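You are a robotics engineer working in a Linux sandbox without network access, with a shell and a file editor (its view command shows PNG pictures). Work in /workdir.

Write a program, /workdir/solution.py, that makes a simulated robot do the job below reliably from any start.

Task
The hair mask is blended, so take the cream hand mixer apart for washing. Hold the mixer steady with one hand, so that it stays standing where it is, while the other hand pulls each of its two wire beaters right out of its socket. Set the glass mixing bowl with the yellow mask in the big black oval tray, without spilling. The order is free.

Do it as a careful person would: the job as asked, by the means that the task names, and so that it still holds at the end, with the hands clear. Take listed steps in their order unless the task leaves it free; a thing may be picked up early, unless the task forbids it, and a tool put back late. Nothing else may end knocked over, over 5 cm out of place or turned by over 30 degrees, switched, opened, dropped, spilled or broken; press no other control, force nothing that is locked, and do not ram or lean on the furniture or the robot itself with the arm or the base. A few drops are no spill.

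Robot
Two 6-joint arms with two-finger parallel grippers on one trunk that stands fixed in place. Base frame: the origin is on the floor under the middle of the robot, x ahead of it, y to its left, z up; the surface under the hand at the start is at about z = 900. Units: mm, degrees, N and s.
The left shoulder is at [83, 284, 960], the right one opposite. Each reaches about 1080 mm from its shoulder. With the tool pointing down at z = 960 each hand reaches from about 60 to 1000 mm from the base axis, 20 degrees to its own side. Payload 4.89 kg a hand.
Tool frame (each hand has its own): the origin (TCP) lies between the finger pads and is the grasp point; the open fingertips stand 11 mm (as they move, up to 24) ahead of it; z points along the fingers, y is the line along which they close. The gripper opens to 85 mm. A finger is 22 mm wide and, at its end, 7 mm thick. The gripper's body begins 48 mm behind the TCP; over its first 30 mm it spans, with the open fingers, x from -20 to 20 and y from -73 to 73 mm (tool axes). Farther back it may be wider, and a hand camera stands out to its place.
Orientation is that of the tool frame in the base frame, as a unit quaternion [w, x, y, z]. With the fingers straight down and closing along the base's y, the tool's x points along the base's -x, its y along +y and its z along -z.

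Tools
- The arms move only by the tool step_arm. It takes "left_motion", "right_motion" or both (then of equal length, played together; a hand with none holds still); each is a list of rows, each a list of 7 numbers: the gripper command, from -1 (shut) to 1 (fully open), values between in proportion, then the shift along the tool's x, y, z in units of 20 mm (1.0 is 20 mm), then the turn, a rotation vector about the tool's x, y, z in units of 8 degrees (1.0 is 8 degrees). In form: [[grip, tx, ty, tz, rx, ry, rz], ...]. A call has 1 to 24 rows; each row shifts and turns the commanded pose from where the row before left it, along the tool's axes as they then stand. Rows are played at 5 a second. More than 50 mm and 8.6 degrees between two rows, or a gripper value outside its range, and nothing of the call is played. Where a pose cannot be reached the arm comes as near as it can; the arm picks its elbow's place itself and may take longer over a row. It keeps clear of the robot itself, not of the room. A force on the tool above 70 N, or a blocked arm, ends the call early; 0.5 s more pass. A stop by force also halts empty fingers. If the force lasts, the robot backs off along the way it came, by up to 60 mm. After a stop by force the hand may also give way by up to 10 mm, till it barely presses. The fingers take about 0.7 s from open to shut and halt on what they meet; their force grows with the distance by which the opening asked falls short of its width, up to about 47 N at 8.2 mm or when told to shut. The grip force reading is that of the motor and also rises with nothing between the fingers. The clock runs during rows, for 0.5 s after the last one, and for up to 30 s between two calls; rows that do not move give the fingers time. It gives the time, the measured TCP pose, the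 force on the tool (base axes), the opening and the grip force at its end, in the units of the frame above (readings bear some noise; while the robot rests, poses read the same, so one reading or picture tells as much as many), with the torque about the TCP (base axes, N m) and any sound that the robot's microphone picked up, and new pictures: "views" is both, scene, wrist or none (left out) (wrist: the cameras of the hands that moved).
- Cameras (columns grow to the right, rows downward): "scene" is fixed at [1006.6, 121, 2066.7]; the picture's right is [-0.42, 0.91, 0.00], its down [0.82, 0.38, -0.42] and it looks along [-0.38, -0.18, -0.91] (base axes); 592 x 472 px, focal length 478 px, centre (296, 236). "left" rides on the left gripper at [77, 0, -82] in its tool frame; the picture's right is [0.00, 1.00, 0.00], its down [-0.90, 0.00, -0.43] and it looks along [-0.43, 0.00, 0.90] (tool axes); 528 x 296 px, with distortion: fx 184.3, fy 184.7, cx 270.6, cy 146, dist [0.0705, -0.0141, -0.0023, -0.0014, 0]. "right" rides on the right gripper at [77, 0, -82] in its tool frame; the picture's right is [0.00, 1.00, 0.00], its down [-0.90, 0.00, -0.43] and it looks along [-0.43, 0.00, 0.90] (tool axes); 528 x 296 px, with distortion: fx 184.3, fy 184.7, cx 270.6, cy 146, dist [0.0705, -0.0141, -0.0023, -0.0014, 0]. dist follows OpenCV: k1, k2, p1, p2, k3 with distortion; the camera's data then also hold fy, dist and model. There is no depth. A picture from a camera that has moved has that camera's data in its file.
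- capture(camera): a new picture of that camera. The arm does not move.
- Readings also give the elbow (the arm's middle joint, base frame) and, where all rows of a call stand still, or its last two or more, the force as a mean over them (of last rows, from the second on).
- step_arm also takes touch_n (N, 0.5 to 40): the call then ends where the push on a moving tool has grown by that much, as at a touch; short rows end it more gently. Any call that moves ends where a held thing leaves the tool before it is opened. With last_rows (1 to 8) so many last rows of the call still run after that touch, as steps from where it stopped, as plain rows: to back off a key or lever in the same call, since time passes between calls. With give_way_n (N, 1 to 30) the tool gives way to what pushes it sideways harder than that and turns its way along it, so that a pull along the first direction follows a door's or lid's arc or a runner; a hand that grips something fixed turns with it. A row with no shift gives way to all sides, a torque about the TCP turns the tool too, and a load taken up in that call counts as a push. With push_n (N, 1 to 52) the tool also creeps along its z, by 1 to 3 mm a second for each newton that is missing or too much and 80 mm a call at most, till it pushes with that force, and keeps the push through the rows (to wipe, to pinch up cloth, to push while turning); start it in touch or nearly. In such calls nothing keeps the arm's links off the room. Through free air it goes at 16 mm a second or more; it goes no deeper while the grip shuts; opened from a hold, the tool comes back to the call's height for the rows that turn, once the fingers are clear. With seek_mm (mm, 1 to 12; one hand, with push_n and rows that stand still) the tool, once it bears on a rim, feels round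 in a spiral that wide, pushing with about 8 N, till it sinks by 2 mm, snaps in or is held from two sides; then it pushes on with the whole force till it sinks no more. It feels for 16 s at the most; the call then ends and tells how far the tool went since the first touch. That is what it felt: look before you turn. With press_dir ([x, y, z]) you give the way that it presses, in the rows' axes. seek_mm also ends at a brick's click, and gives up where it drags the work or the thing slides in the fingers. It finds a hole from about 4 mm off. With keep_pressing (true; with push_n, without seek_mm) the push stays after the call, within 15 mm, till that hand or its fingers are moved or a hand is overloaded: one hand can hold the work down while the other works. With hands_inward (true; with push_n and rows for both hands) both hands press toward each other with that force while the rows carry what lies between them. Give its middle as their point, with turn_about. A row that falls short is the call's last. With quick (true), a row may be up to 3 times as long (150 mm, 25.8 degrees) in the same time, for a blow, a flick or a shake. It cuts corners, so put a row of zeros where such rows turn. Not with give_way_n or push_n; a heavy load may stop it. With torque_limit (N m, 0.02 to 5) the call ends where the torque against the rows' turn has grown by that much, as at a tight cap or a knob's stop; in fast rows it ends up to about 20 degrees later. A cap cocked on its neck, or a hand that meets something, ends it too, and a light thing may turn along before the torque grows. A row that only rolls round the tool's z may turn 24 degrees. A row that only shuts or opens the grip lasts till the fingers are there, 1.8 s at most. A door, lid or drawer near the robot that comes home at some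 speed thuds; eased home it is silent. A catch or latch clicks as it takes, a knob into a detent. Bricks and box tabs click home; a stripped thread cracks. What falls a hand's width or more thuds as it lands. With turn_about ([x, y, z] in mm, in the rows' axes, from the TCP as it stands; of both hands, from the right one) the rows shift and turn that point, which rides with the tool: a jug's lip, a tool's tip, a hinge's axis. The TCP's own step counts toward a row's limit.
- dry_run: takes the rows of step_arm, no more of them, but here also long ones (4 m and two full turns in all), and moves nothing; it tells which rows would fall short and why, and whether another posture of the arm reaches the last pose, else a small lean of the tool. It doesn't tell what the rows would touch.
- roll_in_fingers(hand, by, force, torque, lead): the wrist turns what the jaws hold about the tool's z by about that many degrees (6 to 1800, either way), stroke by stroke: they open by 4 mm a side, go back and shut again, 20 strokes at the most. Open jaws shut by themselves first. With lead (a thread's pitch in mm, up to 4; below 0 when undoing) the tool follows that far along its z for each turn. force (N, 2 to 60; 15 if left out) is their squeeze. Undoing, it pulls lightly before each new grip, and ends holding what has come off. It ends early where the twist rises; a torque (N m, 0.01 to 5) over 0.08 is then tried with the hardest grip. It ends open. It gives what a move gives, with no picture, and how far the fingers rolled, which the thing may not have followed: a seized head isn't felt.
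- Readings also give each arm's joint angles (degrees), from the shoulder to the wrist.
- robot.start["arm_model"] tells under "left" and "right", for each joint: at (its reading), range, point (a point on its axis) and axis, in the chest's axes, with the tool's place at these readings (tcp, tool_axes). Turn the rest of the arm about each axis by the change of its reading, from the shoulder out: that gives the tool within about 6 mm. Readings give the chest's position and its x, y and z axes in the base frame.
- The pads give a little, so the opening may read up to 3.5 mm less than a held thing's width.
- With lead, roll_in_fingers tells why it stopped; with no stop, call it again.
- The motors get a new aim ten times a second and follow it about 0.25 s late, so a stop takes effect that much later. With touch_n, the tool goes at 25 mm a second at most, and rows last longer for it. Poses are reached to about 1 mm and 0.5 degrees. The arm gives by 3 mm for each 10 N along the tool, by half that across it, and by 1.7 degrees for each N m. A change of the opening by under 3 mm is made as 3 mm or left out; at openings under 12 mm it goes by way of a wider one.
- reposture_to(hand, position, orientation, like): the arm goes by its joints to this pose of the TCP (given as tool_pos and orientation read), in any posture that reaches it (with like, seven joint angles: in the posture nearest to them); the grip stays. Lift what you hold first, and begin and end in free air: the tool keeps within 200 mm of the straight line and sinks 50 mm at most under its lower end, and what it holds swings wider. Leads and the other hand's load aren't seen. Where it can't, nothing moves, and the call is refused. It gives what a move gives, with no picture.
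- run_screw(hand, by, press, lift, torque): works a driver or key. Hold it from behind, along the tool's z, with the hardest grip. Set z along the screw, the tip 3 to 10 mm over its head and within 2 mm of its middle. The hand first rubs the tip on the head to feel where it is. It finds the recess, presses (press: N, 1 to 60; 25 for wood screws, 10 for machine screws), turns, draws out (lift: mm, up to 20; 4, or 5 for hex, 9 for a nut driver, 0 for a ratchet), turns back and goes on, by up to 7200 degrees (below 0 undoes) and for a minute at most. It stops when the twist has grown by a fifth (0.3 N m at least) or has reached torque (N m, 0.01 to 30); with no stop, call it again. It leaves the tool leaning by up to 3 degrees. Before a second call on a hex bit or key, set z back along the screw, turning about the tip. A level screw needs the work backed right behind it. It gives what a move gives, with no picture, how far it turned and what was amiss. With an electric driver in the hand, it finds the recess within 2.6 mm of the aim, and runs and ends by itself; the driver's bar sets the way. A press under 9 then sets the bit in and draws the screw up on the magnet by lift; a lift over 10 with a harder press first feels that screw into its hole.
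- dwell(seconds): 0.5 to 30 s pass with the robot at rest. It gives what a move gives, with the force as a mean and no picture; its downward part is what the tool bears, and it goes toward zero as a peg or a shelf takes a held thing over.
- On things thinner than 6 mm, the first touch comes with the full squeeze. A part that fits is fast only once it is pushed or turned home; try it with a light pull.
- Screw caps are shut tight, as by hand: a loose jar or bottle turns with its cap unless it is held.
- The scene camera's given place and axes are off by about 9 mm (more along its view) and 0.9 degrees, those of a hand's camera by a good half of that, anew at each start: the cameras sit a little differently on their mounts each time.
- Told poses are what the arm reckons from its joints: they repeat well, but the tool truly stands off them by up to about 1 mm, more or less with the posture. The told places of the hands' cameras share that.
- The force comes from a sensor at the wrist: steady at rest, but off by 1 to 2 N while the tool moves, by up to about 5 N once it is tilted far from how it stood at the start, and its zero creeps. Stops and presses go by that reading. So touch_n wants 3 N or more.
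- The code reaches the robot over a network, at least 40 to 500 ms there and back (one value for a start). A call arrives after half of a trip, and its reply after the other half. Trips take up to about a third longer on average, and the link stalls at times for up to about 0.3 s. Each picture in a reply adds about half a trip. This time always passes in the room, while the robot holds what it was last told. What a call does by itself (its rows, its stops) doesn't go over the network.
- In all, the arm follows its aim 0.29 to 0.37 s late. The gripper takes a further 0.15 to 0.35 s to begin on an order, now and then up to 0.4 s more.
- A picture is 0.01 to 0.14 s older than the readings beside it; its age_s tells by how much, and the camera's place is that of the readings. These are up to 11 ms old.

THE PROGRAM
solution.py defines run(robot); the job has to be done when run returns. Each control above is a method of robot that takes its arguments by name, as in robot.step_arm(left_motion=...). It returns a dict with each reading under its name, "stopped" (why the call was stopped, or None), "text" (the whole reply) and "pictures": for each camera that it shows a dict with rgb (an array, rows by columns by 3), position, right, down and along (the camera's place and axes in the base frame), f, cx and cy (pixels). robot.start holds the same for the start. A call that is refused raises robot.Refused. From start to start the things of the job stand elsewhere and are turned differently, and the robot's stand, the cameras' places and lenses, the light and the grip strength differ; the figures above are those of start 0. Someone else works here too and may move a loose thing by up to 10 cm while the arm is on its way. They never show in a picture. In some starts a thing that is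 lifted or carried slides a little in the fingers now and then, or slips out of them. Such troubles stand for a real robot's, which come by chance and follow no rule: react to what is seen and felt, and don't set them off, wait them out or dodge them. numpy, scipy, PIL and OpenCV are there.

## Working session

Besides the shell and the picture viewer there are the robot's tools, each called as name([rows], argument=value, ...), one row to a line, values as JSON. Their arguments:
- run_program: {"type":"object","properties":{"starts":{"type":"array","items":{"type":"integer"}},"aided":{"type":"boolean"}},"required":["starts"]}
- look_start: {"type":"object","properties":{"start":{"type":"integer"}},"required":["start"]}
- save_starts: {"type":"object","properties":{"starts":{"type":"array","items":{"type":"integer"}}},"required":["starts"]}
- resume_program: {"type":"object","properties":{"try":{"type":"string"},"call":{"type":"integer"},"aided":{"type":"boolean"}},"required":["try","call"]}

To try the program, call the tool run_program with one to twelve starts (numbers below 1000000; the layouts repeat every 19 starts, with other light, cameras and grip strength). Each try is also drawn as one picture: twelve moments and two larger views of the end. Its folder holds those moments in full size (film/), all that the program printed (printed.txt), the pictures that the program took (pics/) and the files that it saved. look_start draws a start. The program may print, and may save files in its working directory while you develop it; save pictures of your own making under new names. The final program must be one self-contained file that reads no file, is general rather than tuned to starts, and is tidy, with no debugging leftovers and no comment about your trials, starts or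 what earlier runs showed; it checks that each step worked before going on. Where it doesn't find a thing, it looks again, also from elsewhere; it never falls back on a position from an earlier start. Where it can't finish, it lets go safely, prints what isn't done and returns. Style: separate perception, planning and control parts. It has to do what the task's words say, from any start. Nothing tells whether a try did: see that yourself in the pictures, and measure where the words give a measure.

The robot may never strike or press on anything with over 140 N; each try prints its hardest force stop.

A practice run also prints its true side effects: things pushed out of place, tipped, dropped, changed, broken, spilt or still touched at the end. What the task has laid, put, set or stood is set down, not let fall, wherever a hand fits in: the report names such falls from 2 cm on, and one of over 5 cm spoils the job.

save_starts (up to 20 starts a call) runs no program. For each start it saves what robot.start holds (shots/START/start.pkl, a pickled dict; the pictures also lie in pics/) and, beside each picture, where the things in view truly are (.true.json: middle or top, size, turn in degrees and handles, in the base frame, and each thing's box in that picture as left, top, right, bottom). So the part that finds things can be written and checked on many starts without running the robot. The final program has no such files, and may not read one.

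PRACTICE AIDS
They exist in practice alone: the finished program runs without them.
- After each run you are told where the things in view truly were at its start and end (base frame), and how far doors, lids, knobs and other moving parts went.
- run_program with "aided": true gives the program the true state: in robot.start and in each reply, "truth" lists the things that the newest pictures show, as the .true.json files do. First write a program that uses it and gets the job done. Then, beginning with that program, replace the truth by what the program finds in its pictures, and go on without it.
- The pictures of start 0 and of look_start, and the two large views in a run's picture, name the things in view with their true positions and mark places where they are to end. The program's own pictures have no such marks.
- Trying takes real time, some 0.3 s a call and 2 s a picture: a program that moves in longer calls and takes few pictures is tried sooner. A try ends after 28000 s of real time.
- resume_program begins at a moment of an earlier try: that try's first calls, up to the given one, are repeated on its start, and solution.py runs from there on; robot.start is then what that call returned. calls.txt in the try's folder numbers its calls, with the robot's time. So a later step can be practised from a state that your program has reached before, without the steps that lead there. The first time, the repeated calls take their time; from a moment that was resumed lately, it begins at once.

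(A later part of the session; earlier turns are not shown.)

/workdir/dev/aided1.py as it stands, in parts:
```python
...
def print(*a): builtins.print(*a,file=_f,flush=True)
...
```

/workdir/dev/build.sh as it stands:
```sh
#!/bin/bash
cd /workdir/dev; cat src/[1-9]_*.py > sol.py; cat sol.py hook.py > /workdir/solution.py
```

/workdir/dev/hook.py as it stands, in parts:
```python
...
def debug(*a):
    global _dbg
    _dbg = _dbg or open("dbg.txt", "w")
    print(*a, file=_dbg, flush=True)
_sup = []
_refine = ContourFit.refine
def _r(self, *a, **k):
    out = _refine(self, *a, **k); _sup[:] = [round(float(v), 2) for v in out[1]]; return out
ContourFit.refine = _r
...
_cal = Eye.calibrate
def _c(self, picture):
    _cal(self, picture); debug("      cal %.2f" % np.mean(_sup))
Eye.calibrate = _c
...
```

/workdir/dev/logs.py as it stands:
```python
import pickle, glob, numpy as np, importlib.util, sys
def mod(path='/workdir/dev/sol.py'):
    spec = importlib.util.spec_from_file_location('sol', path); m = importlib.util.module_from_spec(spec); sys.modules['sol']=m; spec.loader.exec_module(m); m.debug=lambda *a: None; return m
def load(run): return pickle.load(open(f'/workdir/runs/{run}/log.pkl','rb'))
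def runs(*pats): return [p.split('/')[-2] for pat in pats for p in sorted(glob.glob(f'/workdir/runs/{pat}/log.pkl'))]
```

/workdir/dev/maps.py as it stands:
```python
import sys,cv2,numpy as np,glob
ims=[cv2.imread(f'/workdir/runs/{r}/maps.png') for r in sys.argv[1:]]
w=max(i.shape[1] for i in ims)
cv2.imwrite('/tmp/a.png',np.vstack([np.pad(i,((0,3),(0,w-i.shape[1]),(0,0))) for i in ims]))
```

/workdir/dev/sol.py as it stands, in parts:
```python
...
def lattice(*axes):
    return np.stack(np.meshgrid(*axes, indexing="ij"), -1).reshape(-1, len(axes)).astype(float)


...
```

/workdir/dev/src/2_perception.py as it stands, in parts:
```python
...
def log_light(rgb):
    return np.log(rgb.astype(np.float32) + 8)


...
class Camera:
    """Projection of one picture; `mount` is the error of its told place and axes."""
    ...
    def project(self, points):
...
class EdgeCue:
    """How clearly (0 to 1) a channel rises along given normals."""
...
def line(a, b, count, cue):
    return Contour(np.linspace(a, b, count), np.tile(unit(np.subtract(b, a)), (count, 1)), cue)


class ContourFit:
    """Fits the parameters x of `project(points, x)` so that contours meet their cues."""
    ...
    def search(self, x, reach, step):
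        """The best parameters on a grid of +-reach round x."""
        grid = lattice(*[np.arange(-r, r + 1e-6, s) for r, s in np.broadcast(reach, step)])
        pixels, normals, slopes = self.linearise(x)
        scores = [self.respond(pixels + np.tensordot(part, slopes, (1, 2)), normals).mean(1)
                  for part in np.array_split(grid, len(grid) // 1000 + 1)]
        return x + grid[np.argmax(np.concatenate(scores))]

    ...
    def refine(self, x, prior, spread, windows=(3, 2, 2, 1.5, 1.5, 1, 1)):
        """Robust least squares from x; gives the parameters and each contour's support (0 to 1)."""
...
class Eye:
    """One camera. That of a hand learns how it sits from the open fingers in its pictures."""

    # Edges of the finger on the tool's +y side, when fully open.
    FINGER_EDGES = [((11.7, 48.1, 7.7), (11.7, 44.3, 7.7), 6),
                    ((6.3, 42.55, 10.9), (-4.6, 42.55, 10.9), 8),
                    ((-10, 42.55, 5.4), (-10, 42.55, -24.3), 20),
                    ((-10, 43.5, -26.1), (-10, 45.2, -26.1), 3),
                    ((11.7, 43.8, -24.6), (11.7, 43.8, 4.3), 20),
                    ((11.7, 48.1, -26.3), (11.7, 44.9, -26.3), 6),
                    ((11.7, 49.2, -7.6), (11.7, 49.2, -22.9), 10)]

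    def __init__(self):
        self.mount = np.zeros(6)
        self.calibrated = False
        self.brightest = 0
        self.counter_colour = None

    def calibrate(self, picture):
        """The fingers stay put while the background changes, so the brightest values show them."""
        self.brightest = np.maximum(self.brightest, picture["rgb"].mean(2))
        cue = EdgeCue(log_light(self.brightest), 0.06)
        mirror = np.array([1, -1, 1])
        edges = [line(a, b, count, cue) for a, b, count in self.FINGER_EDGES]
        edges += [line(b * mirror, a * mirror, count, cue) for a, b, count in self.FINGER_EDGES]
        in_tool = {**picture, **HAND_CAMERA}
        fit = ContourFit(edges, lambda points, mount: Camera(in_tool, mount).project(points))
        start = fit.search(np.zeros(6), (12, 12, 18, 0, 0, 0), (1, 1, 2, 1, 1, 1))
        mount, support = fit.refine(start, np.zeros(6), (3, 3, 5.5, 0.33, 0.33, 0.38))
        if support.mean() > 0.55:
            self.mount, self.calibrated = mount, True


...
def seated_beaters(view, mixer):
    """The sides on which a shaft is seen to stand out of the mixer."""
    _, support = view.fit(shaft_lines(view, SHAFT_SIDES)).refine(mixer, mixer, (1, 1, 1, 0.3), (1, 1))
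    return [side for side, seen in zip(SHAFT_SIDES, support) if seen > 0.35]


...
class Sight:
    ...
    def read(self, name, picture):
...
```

```bash
cd /workdir/dev && python summ.py '011*'; python maps.py 011_start33 011_start40 011_start36 011_start41
```

```text
011_start33 calls 90 carries 1 slides 1.0 5.5 3.5 5.5 3.5 5.5 6.0 | cal 0.56 | seated ['[21.5, -21.5] [0.66, 0.57]', '[] [0.17, 0.11]'] | gap [37] | None [] | stops [] | short 0 | moved {'glass mixing bowl': (64, array([2., 1., 4.]))} | 
011_start35 calls 92 carries 1 slides 0 1.0 0.5 2.0 1.5 4.0 3.5 | cal 0.52 | seated ['[21.5, -21.5] [0.55, 0.55]', '[] [0.14, 0.16]'] | gap [44] | None [] | stops [] | short 0 | moved {} | 
011_start36 calls 90 carries 1 slides 0.0 1.0 1.5 1.0 2.0 1.0 1.0 | cal 0.59 | seated ['[21.5, -21.5] [0.51, 0.54]', '[] [0.2, 0.15]'] | gap [42] | None [] | stops [] | short 0 | moved {'glass mixing bowl': (64, array([0., 2., 3.]))} | 
011_start37 calls 88 carries 1 slides 1.5 0.5 2.0 1.0 0.0 0.0 | cal 0.65 | seated ['[21.5, -21.5] [0.65, 0.64]', '[] [0.16, 0.32]'] | gap [44] | None [] | stops [] | short 0 | moved {'glass mixing bowl': (64, array([2., 1., 3.]))} | 
011_start38 calls 90 carries 1 slides 0.0 1.5 1.5 2.0 1.0 0 0.0 | cal 0.58 | seated ['[21.5, -21.5] [0.58, 0.62]', '[] [0.09, 0.25]'] | gap [44] | None [] | stops [] | short 0 | moved {'glass mixing bowl': (64, array([1., 0., 3.]))} | 
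011_start39 calls 90 carries 1 slides 0.0 1.0 1.0 1.0 1.5 0.5 6.5 | cal 0.56 | seated ['[21.5, -21.5] [0.43, 0.43]', '[] [0.1, 0.17]'] | gap [44] | None [] | stops [] | short 0 | moved {'glass mixing bowl': (64, array([2., 0., 4.]))} | 
011_start40 calls 133 carries 3 slides 0 24.0 0 5.5 10.5 0 0.0 1.5 1.0 | cal 0.53 | seated ['[21.5, -21.5] [0.53, 0.49]', '[] [0.11, 0.27]'] | gap [37, 44, 51] | None ['measure_beater'] | stops [] | short 0 | moved {'glass mixing bowl': (64, array([0., 3., 3.]))} | 
011_start41 calls 92 carries 1 slides 2.0 1.5 2.5 2.0 2.0 1.0 2.0 | cal 0.44 | seated ['[21.5, -21.5] [0.51, 0.53]', '[] [0.15, 0.28]'] | gap [37] | None ['measure_mixer', 'measure_mixer'] | stops [] | short 2 | moved {'glass mixing bowl': (66, array([1., 1., 4.]))} | 
```

View /workdir/runs/011_start40/film.png

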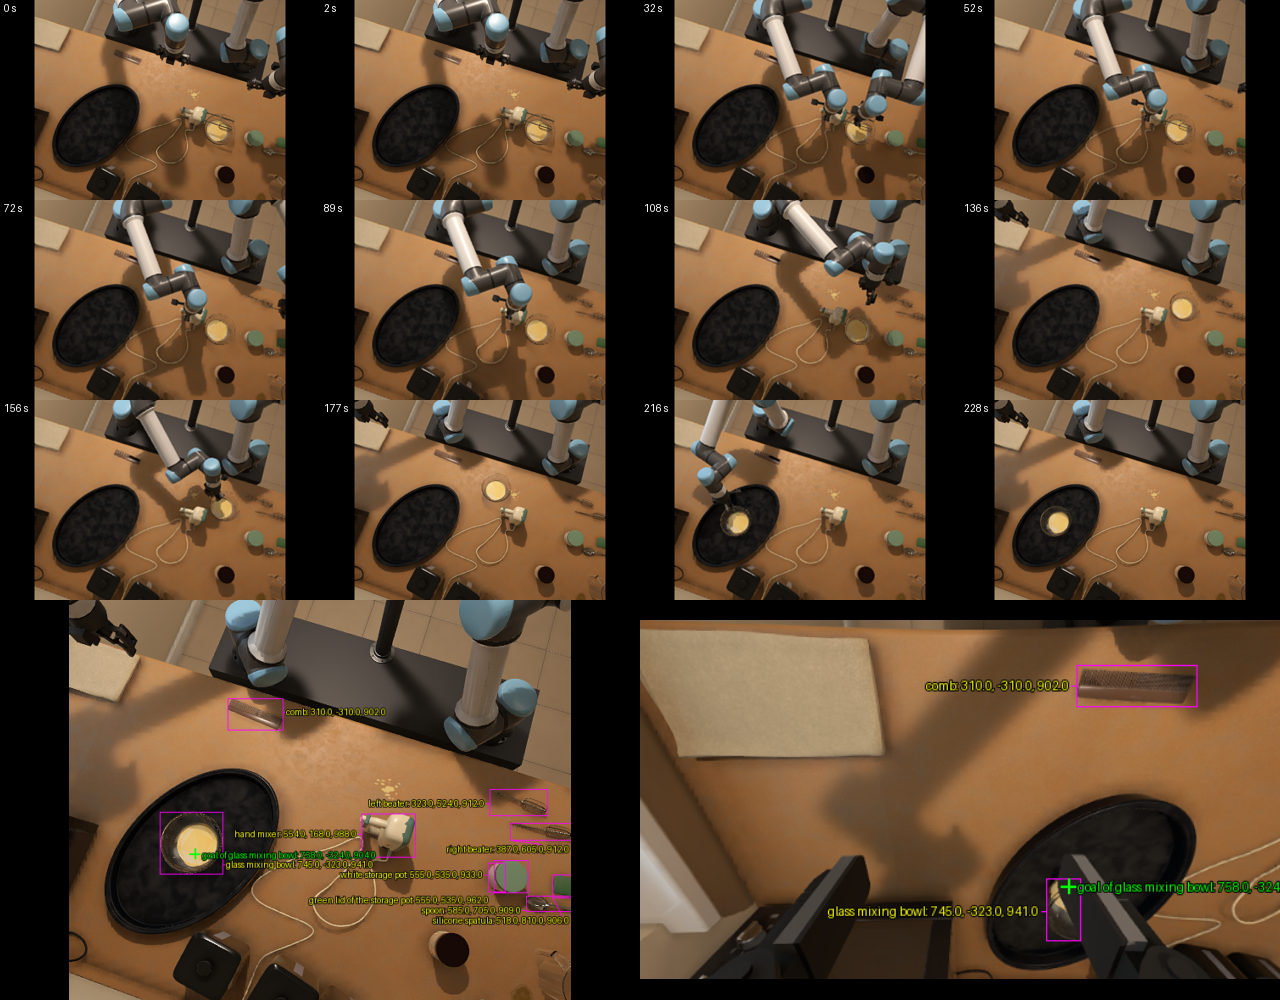

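```bash
cd /workdir/dev && grep -v '^   #' ../runs/011_start41/dbg.txt | head -70; echo; grep -v '^   #' ../runs/011_start35/dbg.txt | head -40
```

```text
      cal 0.41
      cal 0.52
spot_mixer [583.9 210.9 900.   89.1] 
spot_bowl [652.1 319.7 900.    0. ] 
find_tray [ 797.6 -342.3  900.   151.9] [0.7]
      cal 0.56
      cal 0.44
spot_bowl [676.3 346.3 900.    0. ] 
      cal 0.74
spot_mixer [595.7 227.9 900.   89.6] 
measure_mixer [595.  230.6 900.6  89.2] [0.59, 0.51, 0.53]
seated_beaters [21.5, -21.5] [0.51, 0.53]
choose_resting_place [370.  450.  900.   89.2]
      cal 0.46
measure_mixer None [0.19, 0.64, 0.32]
      cal 0.46
spot_bowl [669.9 349.8 900.    0. ] 
measure_beater [374.5 449.6 900.   85.4] [0.68, 0.6]
choose_resting_place [450.  510.  900.   89.2]
      cal 0.45
measure_mixer None [0.29, 0.56]
      cal 0.50
spot_bowl [668.8 346.6 900.    0. ] 
measure_beater [455.  509.8 900.   89. ] [0.56, 0.62]
      cal 0.75
spot_mixer [594.1 227.5 900.   89.7] 
measure_mixer [597.3 230.  900.9  85.7] [0.54, 0.15, 0.28]
seated_beaters [] [0.15, 0.28]
find_tray [ 797.5 -342.4  900.   152. ] [0.69]
      cal 0.72
spot_bowl [662.8 338.4 900.    0. ] 
measure_bowl [662.5 338.4 901.   -0. ] [0.6]
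      cal 0.72
choose_carry ('right', RimGrip(azimuth=200, turn=1), [([662, 338, 915], 915), ([513, 353, 915], 915), ([420, 220, 915], 915), ([445, 54, 915], 915), ([510, -44, 915], 915), ([727, -273, 919], 954), ([797, -342, 919], 919)])
gaps [ 18  34  40  37  37  40  51  45  44  44  45  51  55  53  48  47  50  47  43  47  48  56  47  51  53  55  69  94 101 117 137 154 162 178 197 215 221 214 203 189 191 187 185 179] hand 22.121901449561562 edge 150.0
measure_bowl [661.9 338.6 900.3  -0. ] [0.64]
measure_bowl [662.1 338.5 899.9  -0. ] [0.63]
measure_slide 2.0 
measure_slide 1.5 
measure_slide 2.5 
measure_slide 2.0 
measure_slide 2.0 
find_tray [ 797.3 -342.4  900.   152. ] [0.68]
measure_slide 1.0 
measure_slide 2.0 
find_tray [ 797.3 -342.4  900.   152.1] [0.67]
      cal 0.70
spot_bowl [ 802.7 -342.7  900.     0. ] 
measure_bowl [ 810.2 -338.8  902.2    0. ] [0.68]
spot_mixer [585.5 210.9 900.   88.5] 

      cal 0.69
      cal 0.54
spot_mixer [619.7 221.8 900.   85. ] 
spot_bowl [633.6 350.6 900.    0. ] 
find_tray [ 828.5 -328.2  900.   152.9] [0.67]
      cal 0.52
      cal 0.74
spot_bowl [614.5 353.  900.    0. ] 
      cal 0.68
spot_mixer [595.6 227.5 900.   89.5] 
measure_mixer [593.4 228.6 900.7  90.3] [0.55, 0.57, 0.57]
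      cal 0.74
spot_mixer [592.1 227.1 900.   91.5] 
measure_mixer [593.6 228.5 900.6  90.3] [0.56, 0.54, 0.55]
seated_beaters [21.5, -21.5] [0.55, 0.55]
choose_resting_place [370.  460.  900.   90.3]
      cal 0.75
measure_mixer [594.6 231.2 900.4  89.9] [0.5, 0.64, 0.54]
      cal 0.77
spot_bowl [608.5 356.5 900.    0. ] 
measure_beater [372.8 459.8 900.   85.8] [0.69, 0.39]
choose_resting_place [460.  520.  900.   90.3]
      cal 0.76
measure_mixer [594.  230.5 899.   89.9] [0.48, 0.71]
      cal 0.76
spot_bowl [607. 355. 900.   0.] 
measure_beater [458.9 520.1 900.   89.4] [0.61, 0.46]
      cal 0.74
spot_mixer [591.2 227.6 900.   91.4] 
measure_mixer [594.2 229.2 900.5  87.5] [0.54, 0.14, 0.15]
seated_beaters [] [0.14, 0.16]
find_tray [ 829.5 -328.4  900.   152.4] [0.66]
      cal 0.72
spot_bowl [611.3 353.1 900.    0. ] 
measure_bowl [610.9 353.7 901.5  -0. ] [0.57]
      cal 0.72
choose_carry ('right', RimGrip(azimuth=200, turn=1), [([611, 354, 915], 915), ([465, 315, 915], 915), ([420, 161, 915], 915), ([480, 10, 915], 915), ([533, -40, 915], 915), ([761, -258, 919], 954), ([830, -328, 919], 919)])
gaps [ 27  47  47  48  55  55  47  44  45  51  53  47  47  47  50  47  47  47  50  47  47  44  47  51  60  60  68  87 108 129 142 167 182 181 167 161 165 164 165 161 172 181] hand 45.67595929563652 edge 150.0
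measure_bowl [611.6 353.2 901.9  -0. ] [0.56]
measure_bowl [610.9 353.  901.5  -0. ] [0.53]
```

```bash
cd /workdir/dev && grep -n 'capture\|measure_mixer\|seated' ../runs/011_start41/dbg.txt | head -40; ls ../runs/011_start41/pics | head -50
```

```text
3:   #1 capture scene
5:   #2 capture scene
7:   #3 capture scene
10:   #5 capture right
13:   #7 capture left
17:   #9 capture right
20:measure_mixer [595.  230.6 900.6  89.2] [0.59, 0.51, 0.53]
21:seated_beaters [21.5, -21.5] [0.51, 0.53]
30:   #17 capture left
32:measure_mixer None [0.19, 0.64, 0.32]
44:   #29 capture left
51:   #32 capture left
53:measure_mixer None [0.29, 0.56]
65:   #44 capture left
73:   #49 capture right
76:measure_mixer [597.3 230.  900.9  85.7] [0.54, 0.15, 0.28]
77:seated_beaters [] [0.15, 0.28]
79:   #51 capture scene
82:   #53 capture right
87:   #55 capture right
96:   #61 capture right
99:   #63 capture right
102:   #65 capture right
104:   #67 capture right
106:   #69 capture right
109:   #71 capture right
112:   #73 capture right
115:   #75 capture right
118:   #77 capture right
120:   #78 capture scene
123:   #80 capture right
126:   #82 capture right
132:   #87 capture scene
135:   #89 capture right
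140:   #91 capture scene
000_left.json
000_left.png
000_right.json
000_right.png
000_scene.json
000_scene.png
001_scene.json
001_scene.png
002_scene.json
002_scene.png
003_scene.json
003_scene.png
005_right.json
005_right.png
007_left.json
007_left.png
010_right.json
010_right.png
021_left.json
021_left.png
037_left.json
037_left.png
040_left.json
040_left.png
057_left.json
057_left.png
063_right.json
063_right.png
067_scene.json
067_scene.png
069_right.json
069_right.png
072_right.json
072_right.png
079_right.json
079_right.png
081_right.json
081_right.png
084_right.json
084_right.png
086_right.json
086_right.png
088_right.json
088_right.png
091_right.json
091_right.png
093_right.json
093_right.png
095_right.json
095_right.png
```

```bash
cd /workdir/dev && python - <<'E'
import cv2,numpy as np
p='../runs/011_start41/pics/'
a=[cv2.imread(p+n) for n in ('000_left.png','007_left.png','021_left.png','040_left.png','010_right.png','063_right.png')]
cv2.imwrite('/tmp/a.png',cv2.resize(np.vstack([np.hstack(a[:2]),np.hstack(a[2:4]),np.hstack(a[4:])]),None,fx=1.3,fy=1.3))
E
```

```text
(no output)
```

View /tmp/a.png

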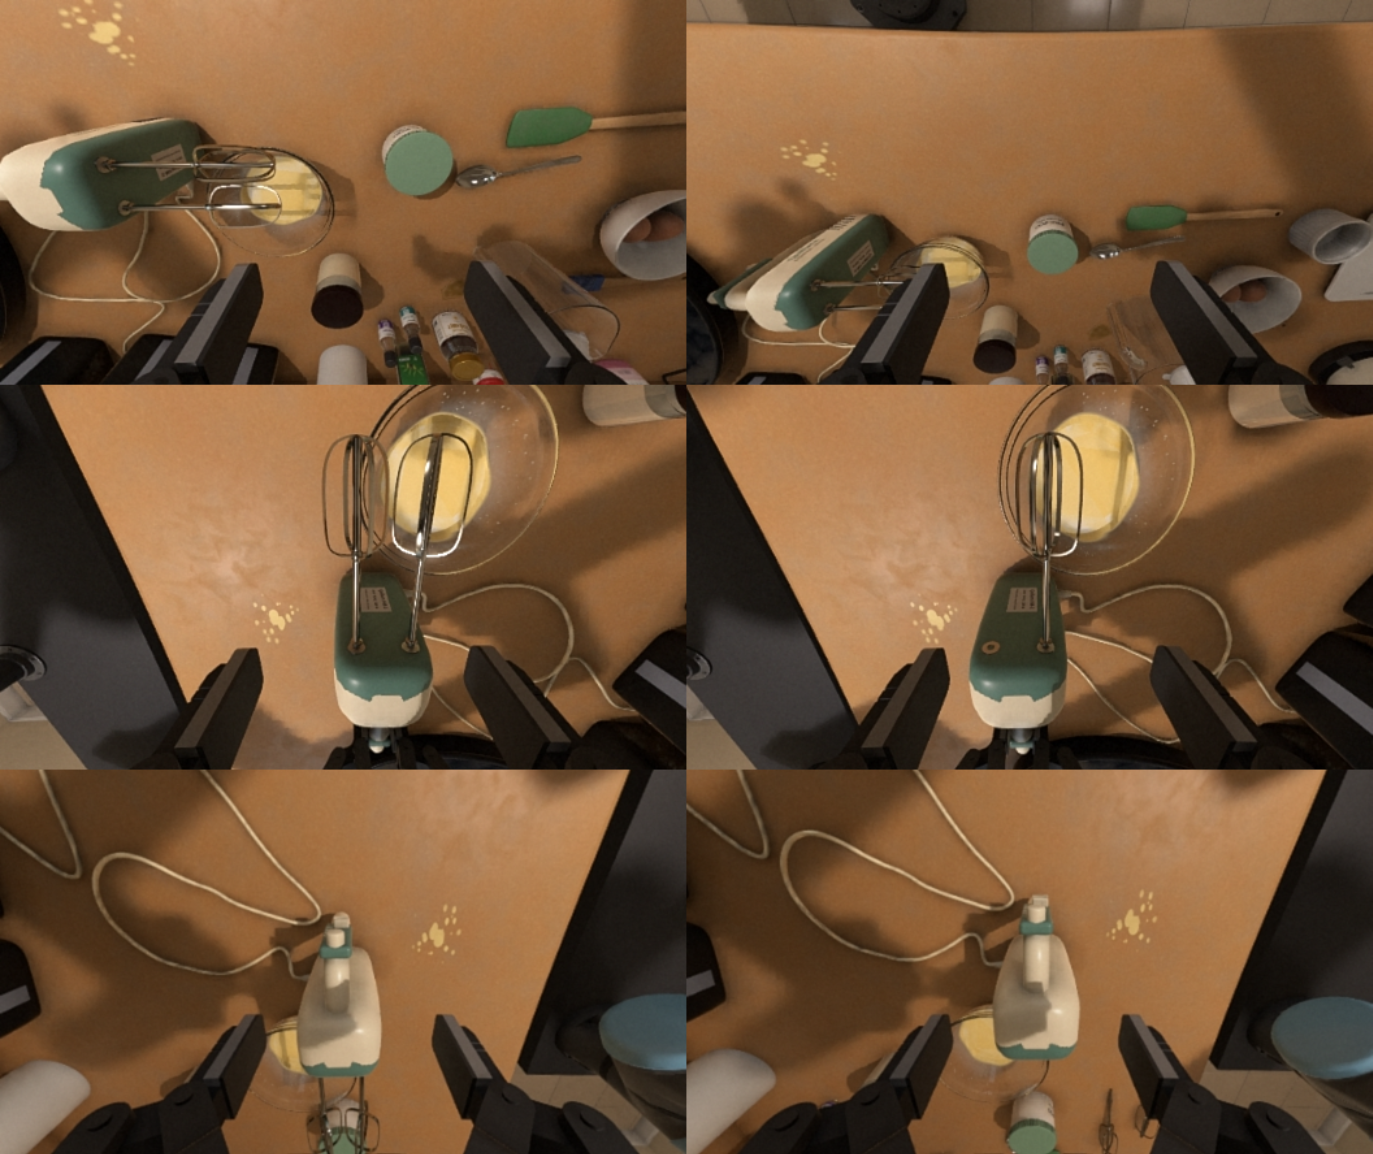

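```bash
cd /workdir/dev && cat > t6.py <<'E'
from logs import *
import cv2
from scipy.spatial.transform import Rotation
np.set_printoptions(precision=2, suppress=True, linewidth=200)
S=mod()
for r in runs('009*','010*','011*'):
    L=load(r); st=L[0][2]
    for h in ('left','right'):
        ax=Rotation.from_quat(np.roll(st[h+'_orientation'],-1)).as_matrix(); p=st['pictures'][h]
        pos=(np.array(p['position'])-st[h+'_tool_pos'])@ax
        eye=S.Eye(); w=85
        br=0
        for n,k,rep in L:
            if h+'_width' in rep: w=rep[h+'_width']
            if (n=='start' or (n=='capture' and k['camera']==h)) and w>84.3: br=np.maximum(br,rep['pictures'][h]['rgb'].mean(2))
        cue=S.EdgeCue(S.log_light(br),0.06); mirror=np.array([1,-1,1])
        edges=[S.line(a,b,c,cue) for a,b,c in eye.FINGER_EDGES]+[S.line(b*mirror,a*mirror,c,cue) for a,b,c in eye.FINGER_EDGES]
        it={**p,**S.HAND_CAMERA}
        fit=S.ContourFit(edges,lambda pts,m:S.Camera(it,m).project(pts))
        out=[]
        for z in (-18,0,18):
            s0=fit.search(np.array([0,0,z,0,0,0.]),(14,14,8,0,0,0),(1,1,2,1,1,1))
            m,sup=fit.refine(s0,np.zeros(6),(3,3,5.5,.33,.33,.38)); out.append((sup.mean(),m))
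        best=max(out,key=lambda o:o[0])
        s0=fit.search(np.zeros(6),(12,12,18,0,0,0),(1,1,2,1,1,1)); m,sup=fit.refine(s0,np.zeros(6),(3,3,5.5,.33,.33,.38))
        print(r,h[0],pos,'f %.0f'%p['f'],'now %.2f'%sup.mean(),m,'wide %.2f'%best[0], best[1] if abs(best[0]-sup.mean())>.02 else '')
E
python t6.py
```

```text
009_start0 l [ 77.3    0.85 -82.5 ] f 184 now 0.68 [ 2.76  1.67 -0.69 -0.11  0.46  0.22] wide 0.68 
009_start0 r [ 77.   -0.8 -81.3] f 184 now 0.69 [ 1.5  -3.05  4.42 -0.25  0.12  0.13] wide 0.69 
009_start1 l [ 76.3   1.  -82.5] f 184 now 0.79 [-2.03  3.91 -1.28 -0.07 -0.19  0.03] wide 0.79 
009_start1 r [ 77.7   -0.62 -81.2 ] f 184 now 0.71 [ 1.25 -3.62  2.69 -0.24 -0.11  0.19] wide 0.71 
009_start11 l [ 76.23  -1.2  -83.25] f 184 now 0.75 [ 4.18 -0.86  6.12 -0.2   0.11 -0.35] wide 0.75 
009_start11 r [ 76.8   0.8 -81. ] f 184 now 0.76 [-0.64  0.82 -5.38 -0.08  0.06 -0.1 ] wide 0.76 
009_start3 l [ 77.   -0.9 -82.2] f 184 now 0.77 [-2.29 -1.69 -3.72 -0.09  0.1  -0.23] wide 0.77 
009_start3 r [ 76.5   0.4 -81.5] f 184 now 0.71 [ 3.12  1.45 10.94  0.01  0.23 -0.13] wide 0.71 
010_start21 l [ 77.2    1.15 -82.5 ] f 184 now 0.77 [ 2.4   0.7  -3.21 -0.24  0.16  0.12] wide 0.77 
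010_start21 r [ 77.4  -0.4 -81.3] f 184 now 0.73 [ 2.64 -1.86 -8.62 -0.13  0.1   0.17] wide 0.73 
010_start23 l [ 75.24  -0.55 -82.95] f 184 now 0.70 [-1.45 -1.19  4.37 -0.14  0.2   0.26] wide 0.70 
010_start23 r [ 77.6   0.7 -81.2] f 184 now 0.72 [  0.64  -2.06 -11.08  -0.09   0.23   0.15] wide 0.72 
010_start24 l [ 77.9    0.91 -82.6 ] f 184 now 0.74 [-1.44 -0.59  4.18 -0.35  0.3   0.17] wide 0.74 
010_start24 r [ 76.64  -0.6  -81.45] f 184 now 0.67 [-2.73  3.64 13.43 -0.03 -0.19 -0.43] wide 0.67 
010_start25 l [ 77.6   1.1 -82.8] f 184 now 0.77 [ 1.82 -1.93 -0.86  0.11 -0.04 -0.09] wide 0.77 
010_start25 r [ 77.2  -0.9 -81.2] f 184 now 0.70 [-1.54 -0.05 -6.44 -0.07  0.03  0.36] wide 0.70 
010_start26 l [ 77.1   1.2 -82.8] f 184 now 0.77 [-4.24  2.3   6.58 -0.28  0.04  0.06] wide 0.77 
010_start26 r [ 77.2  -0.8 -81.1] f 184 now 0.71 [-3.55  2.53 -4.68 -0.25 -0.06  0.24] wide 0.71 
010_start27 l [ 76.4  -1.2 -82.5] f 184 now 0.78 [ 0.01  0.2  -1.42  0.07  0.05 -0.28] wide 0.78 
010_start27 r [ 76.64   0.49 -81.25] f 184 now 0.64 [ 6.61 -2.48 -2.24 -0.3   0.37  0.38] wide 0.64 
010_start28 l [ 78.27   0.62 -82.65] f 184 now 0.75 [-4.13 -2.69  1.54  0.2   0.14  0.21] wide 0.75 
010_start28 r [ 76.46  -0.7  -81.55] f 184 now 0.71 [ 0.09  1.05  6.24 -0.32 -0.01 -0.13] wide 0.71 
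010_start29 l [ 76.43  -1.57 -82.85] f 184 now 0.75 [ 0.22 -0.44 -1.39 -0.16  0.14 -0.16] wide 0.75 
010_start29 r [ 76.5   0.9 -81.3] f 184 now 0.67 [-1.13 -4.78  1.67  0.04 -0.33 -0.44] wide 0.67 
010_start31 l [ 77.7   1.4 -83.1] f 184 now 0.72 [ 3.    1.56 -4.82 -0.35  0.2  -0.08] wide 0.72 
010_start31 r [ 77.04  -0.79 -81.16] f 184 now 0.72 [-2.96  0.43 -0.85 -0.18  0.12  0.7 ] wide 0.72 
010_start32 l [ 75.9   0.3 -82.7] f 184 now 0.71 [-2.68  1.14  7.72 -0.21  0.09 -0.34] wide 0.71 
010_start32 r [ 77.7   -0.11 -81.4 ] f 184 now 0.66 [-2.39 -4.66 -8.03 -0.09 -0.15 -0.02] wide 0.66 
010_start33 l [ 76.9   -1.35 -82.6 ] f 184 now 0.76 [-4.3   2.29  8.   -0.34 -0.07 -0.2 ] wide 0.76 
010_start33 r [ 76.66   0.7  -81.45] f 184 now 0.68 [  2.53  -0.01 -11.1   -0.17  -0.02   0.16] wide 0.68 
010_start34 l [ 76.1   0.3 -82.2] f 184 now 0.75 [ 2.65  3.1  10.89 -0.13  0.33 -0.08] wide 0.75 
010_start34 r [ 77.5    0.04 -81.5 ] f 184 now 0.74 [-1.54  3.8  -2.8  -0.23 -0.03  0.17] wide 0.74 
011_start33 l [ 76.9   -1.35 -82.6 ] f 184 now 0.75 [-4.37  2.3   8.06 -0.32 -0.07 -0.28] wide 0.75 
011_start33 r [ 76.66   0.7  -81.45] f 184 now 0.68 [  2.54   0.02 -11.12  -0.15  -0.03   0.14] wide 0.68 
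011_start35 l [ 76.6   1.1 -82.5] f 184 now 0.76 [-5.01 -0.68 -2.74 -0.08  0.1   0.14] wide 0.76 
011_start35 r [ 77.1   0.1 -81.4] f 184 now 0.70 [-2.75 -0.73  4.06 -0.16 -0.41 -0.26] wide 0.70 
011_start36 l [ 75.9   0.9 -82.6] f 184 now 0.77 [-3.19 -1.22  8.25 -0.03  0.15 -0.21] wide 0.77 
011_start36 r [ 77.44  -0.3  -81.46] f 184 now 0.73 [-0.05 -1.16  1.09 -0.16 -0.01  0.16] wide 0.73 
011_start37 l [ 77.03  -1.4  -82.95] f 184 now 0.68 [-3.59  1.85  6.24 -0.13  0.11 -0.21] wide 0.68 
011_start37 r [ 76.4    0.64 -81.2 ] f 184 now 0.72 [-3.56 -1.75  4.15 -0.21 -0.24 -0.03] wide 0.72 
011_start38 l [ 75.9   0.7 -82.5] f 184 now 0.71 [-1.42  1.03 -5.39 -0.16  0.19  0.15] wide 0.71 
011_start38 r [ 77.7   -0.36 -81.2 ] f 184 now 0.69 [-1.75  0.81  7.06 -0.38 -0.05  0.18] wide 0.69 
011_start39 l [ 78.5    0.57 -83.1 ] f 184 now 0.74 [ 1.94  2.74  6.91 -0.26  0.3   0.32] wide 0.74 
011_start39 r [ 76.9  -0.9 -81.2] f 184 now 0.65 [-1.5   5.11 -8.18 -0.17  0.13  0.24] wide 0.65 
011_start40 l [ 77.3  -1.3 -82.7] f 184 now 0.67 [ 1.01 -1.06 -0.32 -0.1   0.07 -0.39] wide 0.67 
011_start40 r [ 76.3   0.2 -81.3] f 184 now 0.56 [ 1.75 -3.13 17.38 -0.    0.16  0.17] wide 0.56 
011_start41 l [ 77.7    0.38 -82.5 ] f 184 now 0.50 [-5.81 -7.1  16.86  0.22  0.18 -0.19] wide 0.65 [-5.35 -7.   16.    0.06  0.49  0.61]
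011_start41 r [ 76.4  -0.7 -81.1] f 184 now 0.70 [ 1.14 -5.04 -5.42  0.15  0.1  -0.11] wide 0.70 
```

```bash
cd /workdir/dev && cat > t7.py <<'E'
from logs import *
import cv2,itertools,time
np.set_printoptions(precision=2, suppress=True, linewidth=200)
S=mod(); tiles=[]
for r,h in (('011_start41','left'),('011_start40','right')):
    L=load(r); p=L[0][2]['pictures'][h]; eye=S.Eye(); w=85; br=0
    for n,k,rep in L:
        if h+'_width' in rep: w=rep[h+'_width']
        if (n=='start' or (n=='capture' and k['camera']==h)) and w>84.3: br=np.maximum(br,rep['pictures'][h]['rgb'].mean(2))
    cue=S.EdgeCue(S.log_light(br),0.06); mirror=np.array([1,-1,1])
    edges=[S.line(a,b,c,cue) for a,b,c in eye.FINGER_EDGES]+[S.line(b*mirror,a*mirror,c,cue) for a,b,c in eye.FINGER_EDGES]
    it={**p,**S.HAND_CAMERA}
    fit=S.ContourFit(edges,lambda pts,m:S.Camera(it,m).project(pts))
    out=[]
    for z in range(-24,25,4):
        s0=fit.search(np.array([0,0,z,0,0,0.]),(14,14,2,0,0,0),(1,1,1,1,1,1))
        m,sup=fit.refine(s0,np.zeros(6),(3,3,5.5,.33,.33,.38)); out.append((sup.mean(),m)); print(z,s0[:3],'%.2f'%sup.mean(),m)
    best=max(out,key=lambda o:o[0])
    im=cv2.resize(np.dstack([np.clip(br*1.6,0,255).astype(np.uint8)]*3),None,fx=4,fy=4,interpolation=cv2.INTER_CUBIC)
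    for q in fit.project(fit.points,best[1]): cv2.circle(im,tuple(int(v) for v in (q+.5)*4),2,(0,0,255),-1)
    tiles.append(im[700:,450:1750])
cv2.imwrite('/tmp/a.png',np.vstack(tiles))
E
python t7.py
```

```text
-24 [  9. -13. -23.] 0.15 [  7.36 -12.16 -23.09   0.2    0.31  -0.02]
-20 [  8. -14. -18.] 0.18 [  6.86 -14.14 -16.04   0.3    0.52   0.41]
-16 [  8. -14. -17.] 0.18 [  6.96 -14.49 -15.57   0.31   0.42   0.39]
-12 [  5. -13. -10.] 0.26 [  4.7  -12.45  -9.22   0.25   0.47   0.86]
-8 [  5. -14.  -7.] 0.30 [  4.02 -14.09  -6.05   0.23  -0.13  -0.65]
-4 [-5.  1. -2.] 0.22 [-4.93  0.74 -0.52 -0.02  0.09  0.3 ]
0 [-5. -1.  2.] 0.31 [-5.11 -1.66  4.66  0.04  0.05  0.13]
4 [-5. -2.  6.] 0.32 [-5.22 -2.4   6.21  0.02  0.1   0.13]
8 [-5. -4.  9.] 0.37 [-5.31 -4.35 10.69  0.16  0.14  0.14]
12 [-5. -6. 14.] 0.65 [-5.35 -7.01 16.01  0.05  0.49  0.61]
16 [-5. -7. 16.] 0.65 [-5.35 -7.   16.    0.06  0.49  0.61]
20 [-5. -7. 18.] 0.65 [-5.35 -7.01 16.    0.05  0.49  0.61]
24 [-5. -9. 22.] 0.41 [-5.56 -8.08 18.48  0.11  0.01 -0.15]
-24 [  1.   9. -24.] 0.25 [  0.97   9.14 -21.75  -0.02   0.14   0.16]
-20 [-10.  -9. -18.] 0.19 [ -9.72  -7.08 -14.95   0.16  -0.07   0.28]
-16 [ -4.   1. -14.] 0.14 [ -3.77   0.68 -10.24  -0.01  -0.06  -0.21]
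-12 [ -4.  -1. -10.] 0.16 [-3.84 -0.41 -8.09  0.02 -0.05 -0.24]
-8 [ 12. -10.  -6.] 0.19 [11.41 -9.78 -4.35  0.31  0.06  0.32]
-4 [ 12. -12.  -2.] 0.29 [ 10.39 -11.51  -3.11   0.15   0.1   -0.26]
0 [ 11. -11.  -2.] 0.29 [ 10.38 -11.48  -3.15   0.15   0.09  -0.29]
4 [2. 2. 6.] 0.30 [1.66 1.18 8.3  0.05 0.11 0.02]
8 [ 2.  0. 10.] 0.37 [ 1.47 -0.55 12.11  0.12  0.12 -0.13]
12 [ 2. -1. 13.] 0.56 [ 1.73 -3.1  17.32  0.    0.16  0.17]
16 [ 2. -3. 18.] 0.56 [ 1.75 -3.13 17.38 -0.    0.16  0.17]
20 [ 2. -3. 18.] 0.56 [ 1.75 -3.13 17.38 -0.    0.16  0.17]
24 [ 2. -5. 22.] 0.39 [ 1.57 -3.93 19.05  0.03  0.2   0.08]
```

View /tmp/a.png

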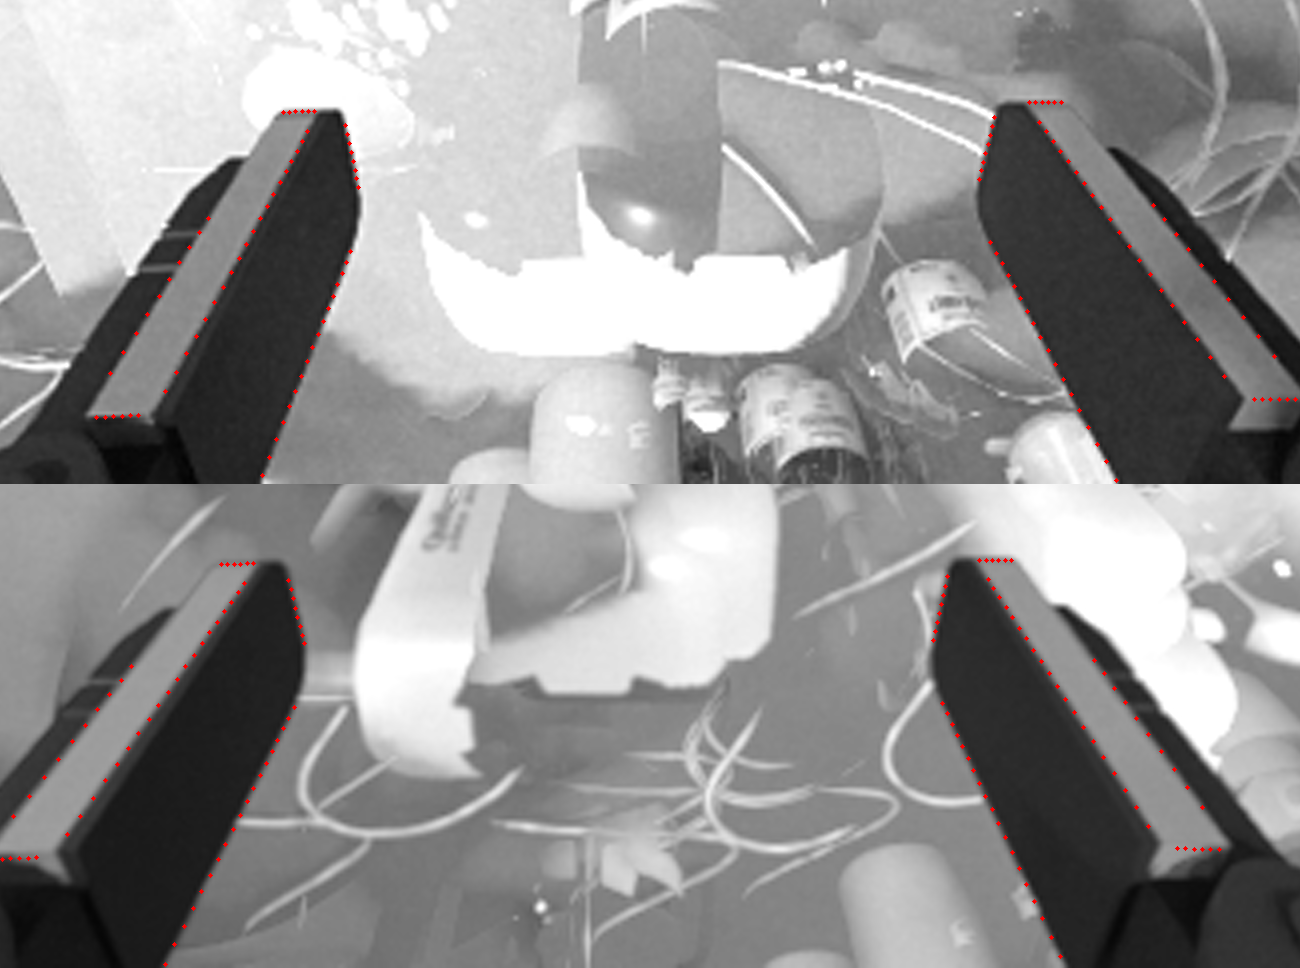

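```bash
cd /workdir/dev && python - <<'E'
p='src/2_perception.py'; s=open(p).read()
old=s[s.index("        start = fit.search(np.zeros(6), (12, 12, 18"):s.index("            self.mount, self.calibrated = mount, True")]
s=s.replace(old,'''        starts = [fit.search(mount, (14, 14, 4, 0, 0, 0), (1, 1, 2, 1, 1, 1))
                  for mount in lattice([0], [0], range(-24, 25, 8), [0], [0], [0])]
        fits = [fit.refine(start, np.zeros(6), self.MOUNT_SPREAD) for start in starts]
        mount, support = max(fits, key=lambda result: result[1].mean())
        if support.mean() > 0.45:
''')
s=s.replace('''                    ((11.7, 49.2, -7.6), (11.7, 49.2, -22.9), 10)]
''','''                    ((11.7, 49.2, -7.6), (11.7, 49.2, -22.9), 10)]
    MOUNT_SPREAD = (3, 3, 6.5, 0.33, 0.33, 0.38)
''')
s=s.replace("if seen > 0.35]","if seen > 0.38]")
open(p,'w').write(s)
p='hook.py'; s=open(p).read()
s=s.replace('''    _cal(self, picture); debug("      cal %.2f" % np.mean(_sup))''','''    _all[:] = []; _cal(self, picture); debug("      cal %.2f" % max(_all), self.mount)''')
s=s.replace("_sup = []\n","_sup = []; _all = []\n").replace("for v in out[1]]; return out","for v in out[1]]; _all.append(out[1].mean()); return out")
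open(p,'w').write(s)
E
./build.sh; ls ../shots | tr '\n' ' '
```

```text
0 1 10 11 12 13 14 15 16 17 18 2 3 4 5 6 7 8 9 
```

save_starts(starts=[5000,5001,5002,5003,5004,5005,5006,5007,5008,5009,5010,5011,5012,5013,5014,5015,5016,5017,5018,5019])

```text
shots/5000: start.pkl, pics/000_scene.true.json, pics/000_right.true.json, pics/000_left.true.json
shots/5001: start.pkl, pics/000_scene.true.json, pics/000_right.true.json, pics/000_left.true.json
shots/5002: start.pkl, pics/000_scene.true.json, pics/000_right.true.json, pics/000_left.true.json
shots/5003: start.pkl, pics/000_scene.true.json, pics/000_right.true.json, pics/000_left.true.json
shots/5004: start.pkl, pics/000_scene.true.json, pics/000_right.true.json, pics/000_left.true.json
shots/5005: start.pkl, pics/000_scene.true.json, pics/000_right.true.json, pics/000_left.true.json
shots/5006: start.pkl, pics/000_scene.true.json, pics/000_right.true.json, pics/000_left.true.json
shots/5007: start.pkl, pics/000_scene.true.json, pics/000_right.true.json, pics/000_left.true.json
shots/5008: start.pkl, pics/000_scene.true.json, pics/000_right.true.json, pics/000_left.true.json
shots/5009: start.pkl, pics/000_scene.true.json, pics/000_right.true.json, pics/000_left.true.json
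shots/5010: start.pkl, pics/000_scene.true.json, pics/000_right.true.json, pics/000_left.true.json
shots/5011: start.pkl, pics/000_scene.true.json, pics/000_right.true.json, pics/000_left.true.json
shots/5012: start.pkl, pics/000_scene.true.json, pics/000_right.true.json, pics/000_left.true.json
shots/5013: start.pkl, pics/000_scene.true.json, pics/000_right.true.json, pics/000_left.true.json
shots/5014: start.pkl, pics/000_scene.true.json, pics/000_right.true.json, pics/000_left.true.json
shots/5015: start.pkl, pics/000_scene.true.json, pics/000_right.true.json, pics/000_left.true.json
shots/5016: start.pkl, pics/000_scene.true.json, pics/000_right.true.json, pics/000_left.true.json
shots/5017: start.pkl, pics/000_scene.true.json, pics/000_right.true.json, pics/000_left.true.json
shots/5018: start.pkl, pics/000_scene.true.json, pics/000_right.true.json, pics/000_left.true.json
shots/5019: start.pkl, pics/000_scene.true.json, pics/000_right.true.json, pics/000_left.true.json
```

save_starts(starts=[5020,5021,5022,5023,5024,5025,5026,5027,5028,5029,5030,5031,5032,5033,5034,5035,5036,5037,5038,5039])

```text
shots/5020: start.pkl, pics/000_scene.true.json, pics/000_right.true.json, pics/000_left.true.json
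shots/5021: start.pkl, pics/000_scene.true.json, pics/000_right.true.json, pics/000_left.true.json
shots/5022: start.pkl, pics/000_scene.true.json, pics/000_right.true.json, pics/000_left.true.json
shots/5023: start.pkl, pics/000_scene.true.json, pics/000_right.true.json, pics/000_left.true.json
shots/5024: start.pkl, pics/000_scene.true.json, pics/000_right.true.json, pics/000_left.true.json
shots/5025: start.pkl, pics/000_scene.true.json, pics/000_right.true.json, pics/000_left.true.json
shots/5026: start.pkl, pics/000_scene.true.json, pics/000_right.true.json, pics/000_left.true.json
shots/5027: start.pkl, pics/000_scene.true.json, pics/000_right.true.json, pics/000_left.true.json
shots/5028: start.pkl, pics/000_scene.true.json, pics/000_right.true.json, pics/000_left.true.json
shots/5029: start.pkl, pics/000_scene.true.json, pics/000_right.true.json, pics/000_left.true.json
shots/5030: start.pkl, pics/000_scene.true.json, pics/000_right.true.json, pics/000_left.true.json
shots/5031: start.pkl, pics/000_scene.true.json, pics/000_right.true.json, pics/000_left.true.json
shots/5032: start.pkl, pics/000_scene.true.json, pics/000_right.true.json, pics/000_left.true.json
shots/5033: start.pkl, pics/000_scene.true.json, pics/000_right.true.json, pics/000_left.true.json
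shots/5034: start.pkl, pics/000_scene.true.json, pics/000_right.true.json, pics/000_left.true.json
shots/5035: start.pkl, pics/000_scene.true.json, pics/000_right.true.json, pics/000_left.true.json
shots/5036: start.pkl, pics/000_scene.true.json, pics/000_right.true.json, pics/000_left.true.json
shots/5037: start.pkl, pics/000_scene.true.json, pics/000_right.true.json, pics/000_left.true.json
shots/5038: start.pkl, pics/000_scene.true.json, pics/000_right.true.json, pics/000_left.true.json
shots/5039: start.pkl, pics/000_scene.true.json, pics/000_right.true.json, pics/000_left.true.json
```

save_starts(starts=[5040,5041,5042,5043,5044,5045,5046,5047,5048,5049,5050,5051,5052,5053,5054,5055,5056,5057,5058,5059])

```text
shots/5040: start.pkl, pics/000_scene.true.json, pics/000_right.true.json, pics/000_left.true.json
shots/5041: start.pkl, pics/000_scene.true.json, pics/000_right.true.json, pics/000_left.true.json
shots/5042: start.pkl, pics/000_scene.true.json, pics/000_right.true.json, pics/000_left.true.json
shots/5043: start.pkl, pics/000_scene.true.json, pics/000_right.true.json, pics/000_left.true.json
shots/5044: start.pkl, pics/000_scene.true.json, pics/000_right.true.json, pics/000_left.true.json
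shots/5045: start.pkl, pics/000_scene.true.json, pics/000_right.true.json, pics/000_left.true.json
shots/5046: start.pkl, pics/000_scene.true.json, pics/000_right.true.json, pics/000_left.true.json
shots/5047: start.pkl, pics/000_scene.true.json, pics/000_right.true.json, pics/000_left.true.json
shots/5048: start.pkl, pics/000_scene.true.json, pics/000_right.true.json, pics/000_left.true.json
shots/5049: start.pkl, pics/000_scene.true.json, pics/000_right.true.json, pics/000_left.true.json
shots/5050: start.pkl, pics/000_scene.true.json, pics/000_right.true.json, pics/000_left.true.json
shots/5051: start.pkl, pics/000_scene.true.json, pics/000_right.true.json, pics/000_left.true.json
shots/5052: start.pkl, pics/000_scene.true.json, pics/000_right.true.json, pics/000_left.true.json
shots/5053: start.pkl, pics/000_scene.true.json, pics/000_right.true.json, pics/000_left.true.json
shots/5054: start.pkl, pics/000_scene.true.json, pics/000_right.true.json, pics/000_left.true.json
shots/5055: start.pkl, pics/000_scene.true.json, pics/000_right.true.json, pics/000_left.true.json
shots/5056: start.pkl, pics/000_scene.true.json, pics/000_right.true.json, pics/000_left.true.json
shots/5057: start.pkl, pics/000_scene.true.json, pics/000_right.true.json, pics/000_left.true.json
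shots/5058: start.pkl, pics/000_scene.true.json, pics/000_right.true.json, pics/000_left.true.json
shots/5059: start.pkl, pics/000_scene.true.json, pics/000_right.true.json, pics/000_left.true.json
```

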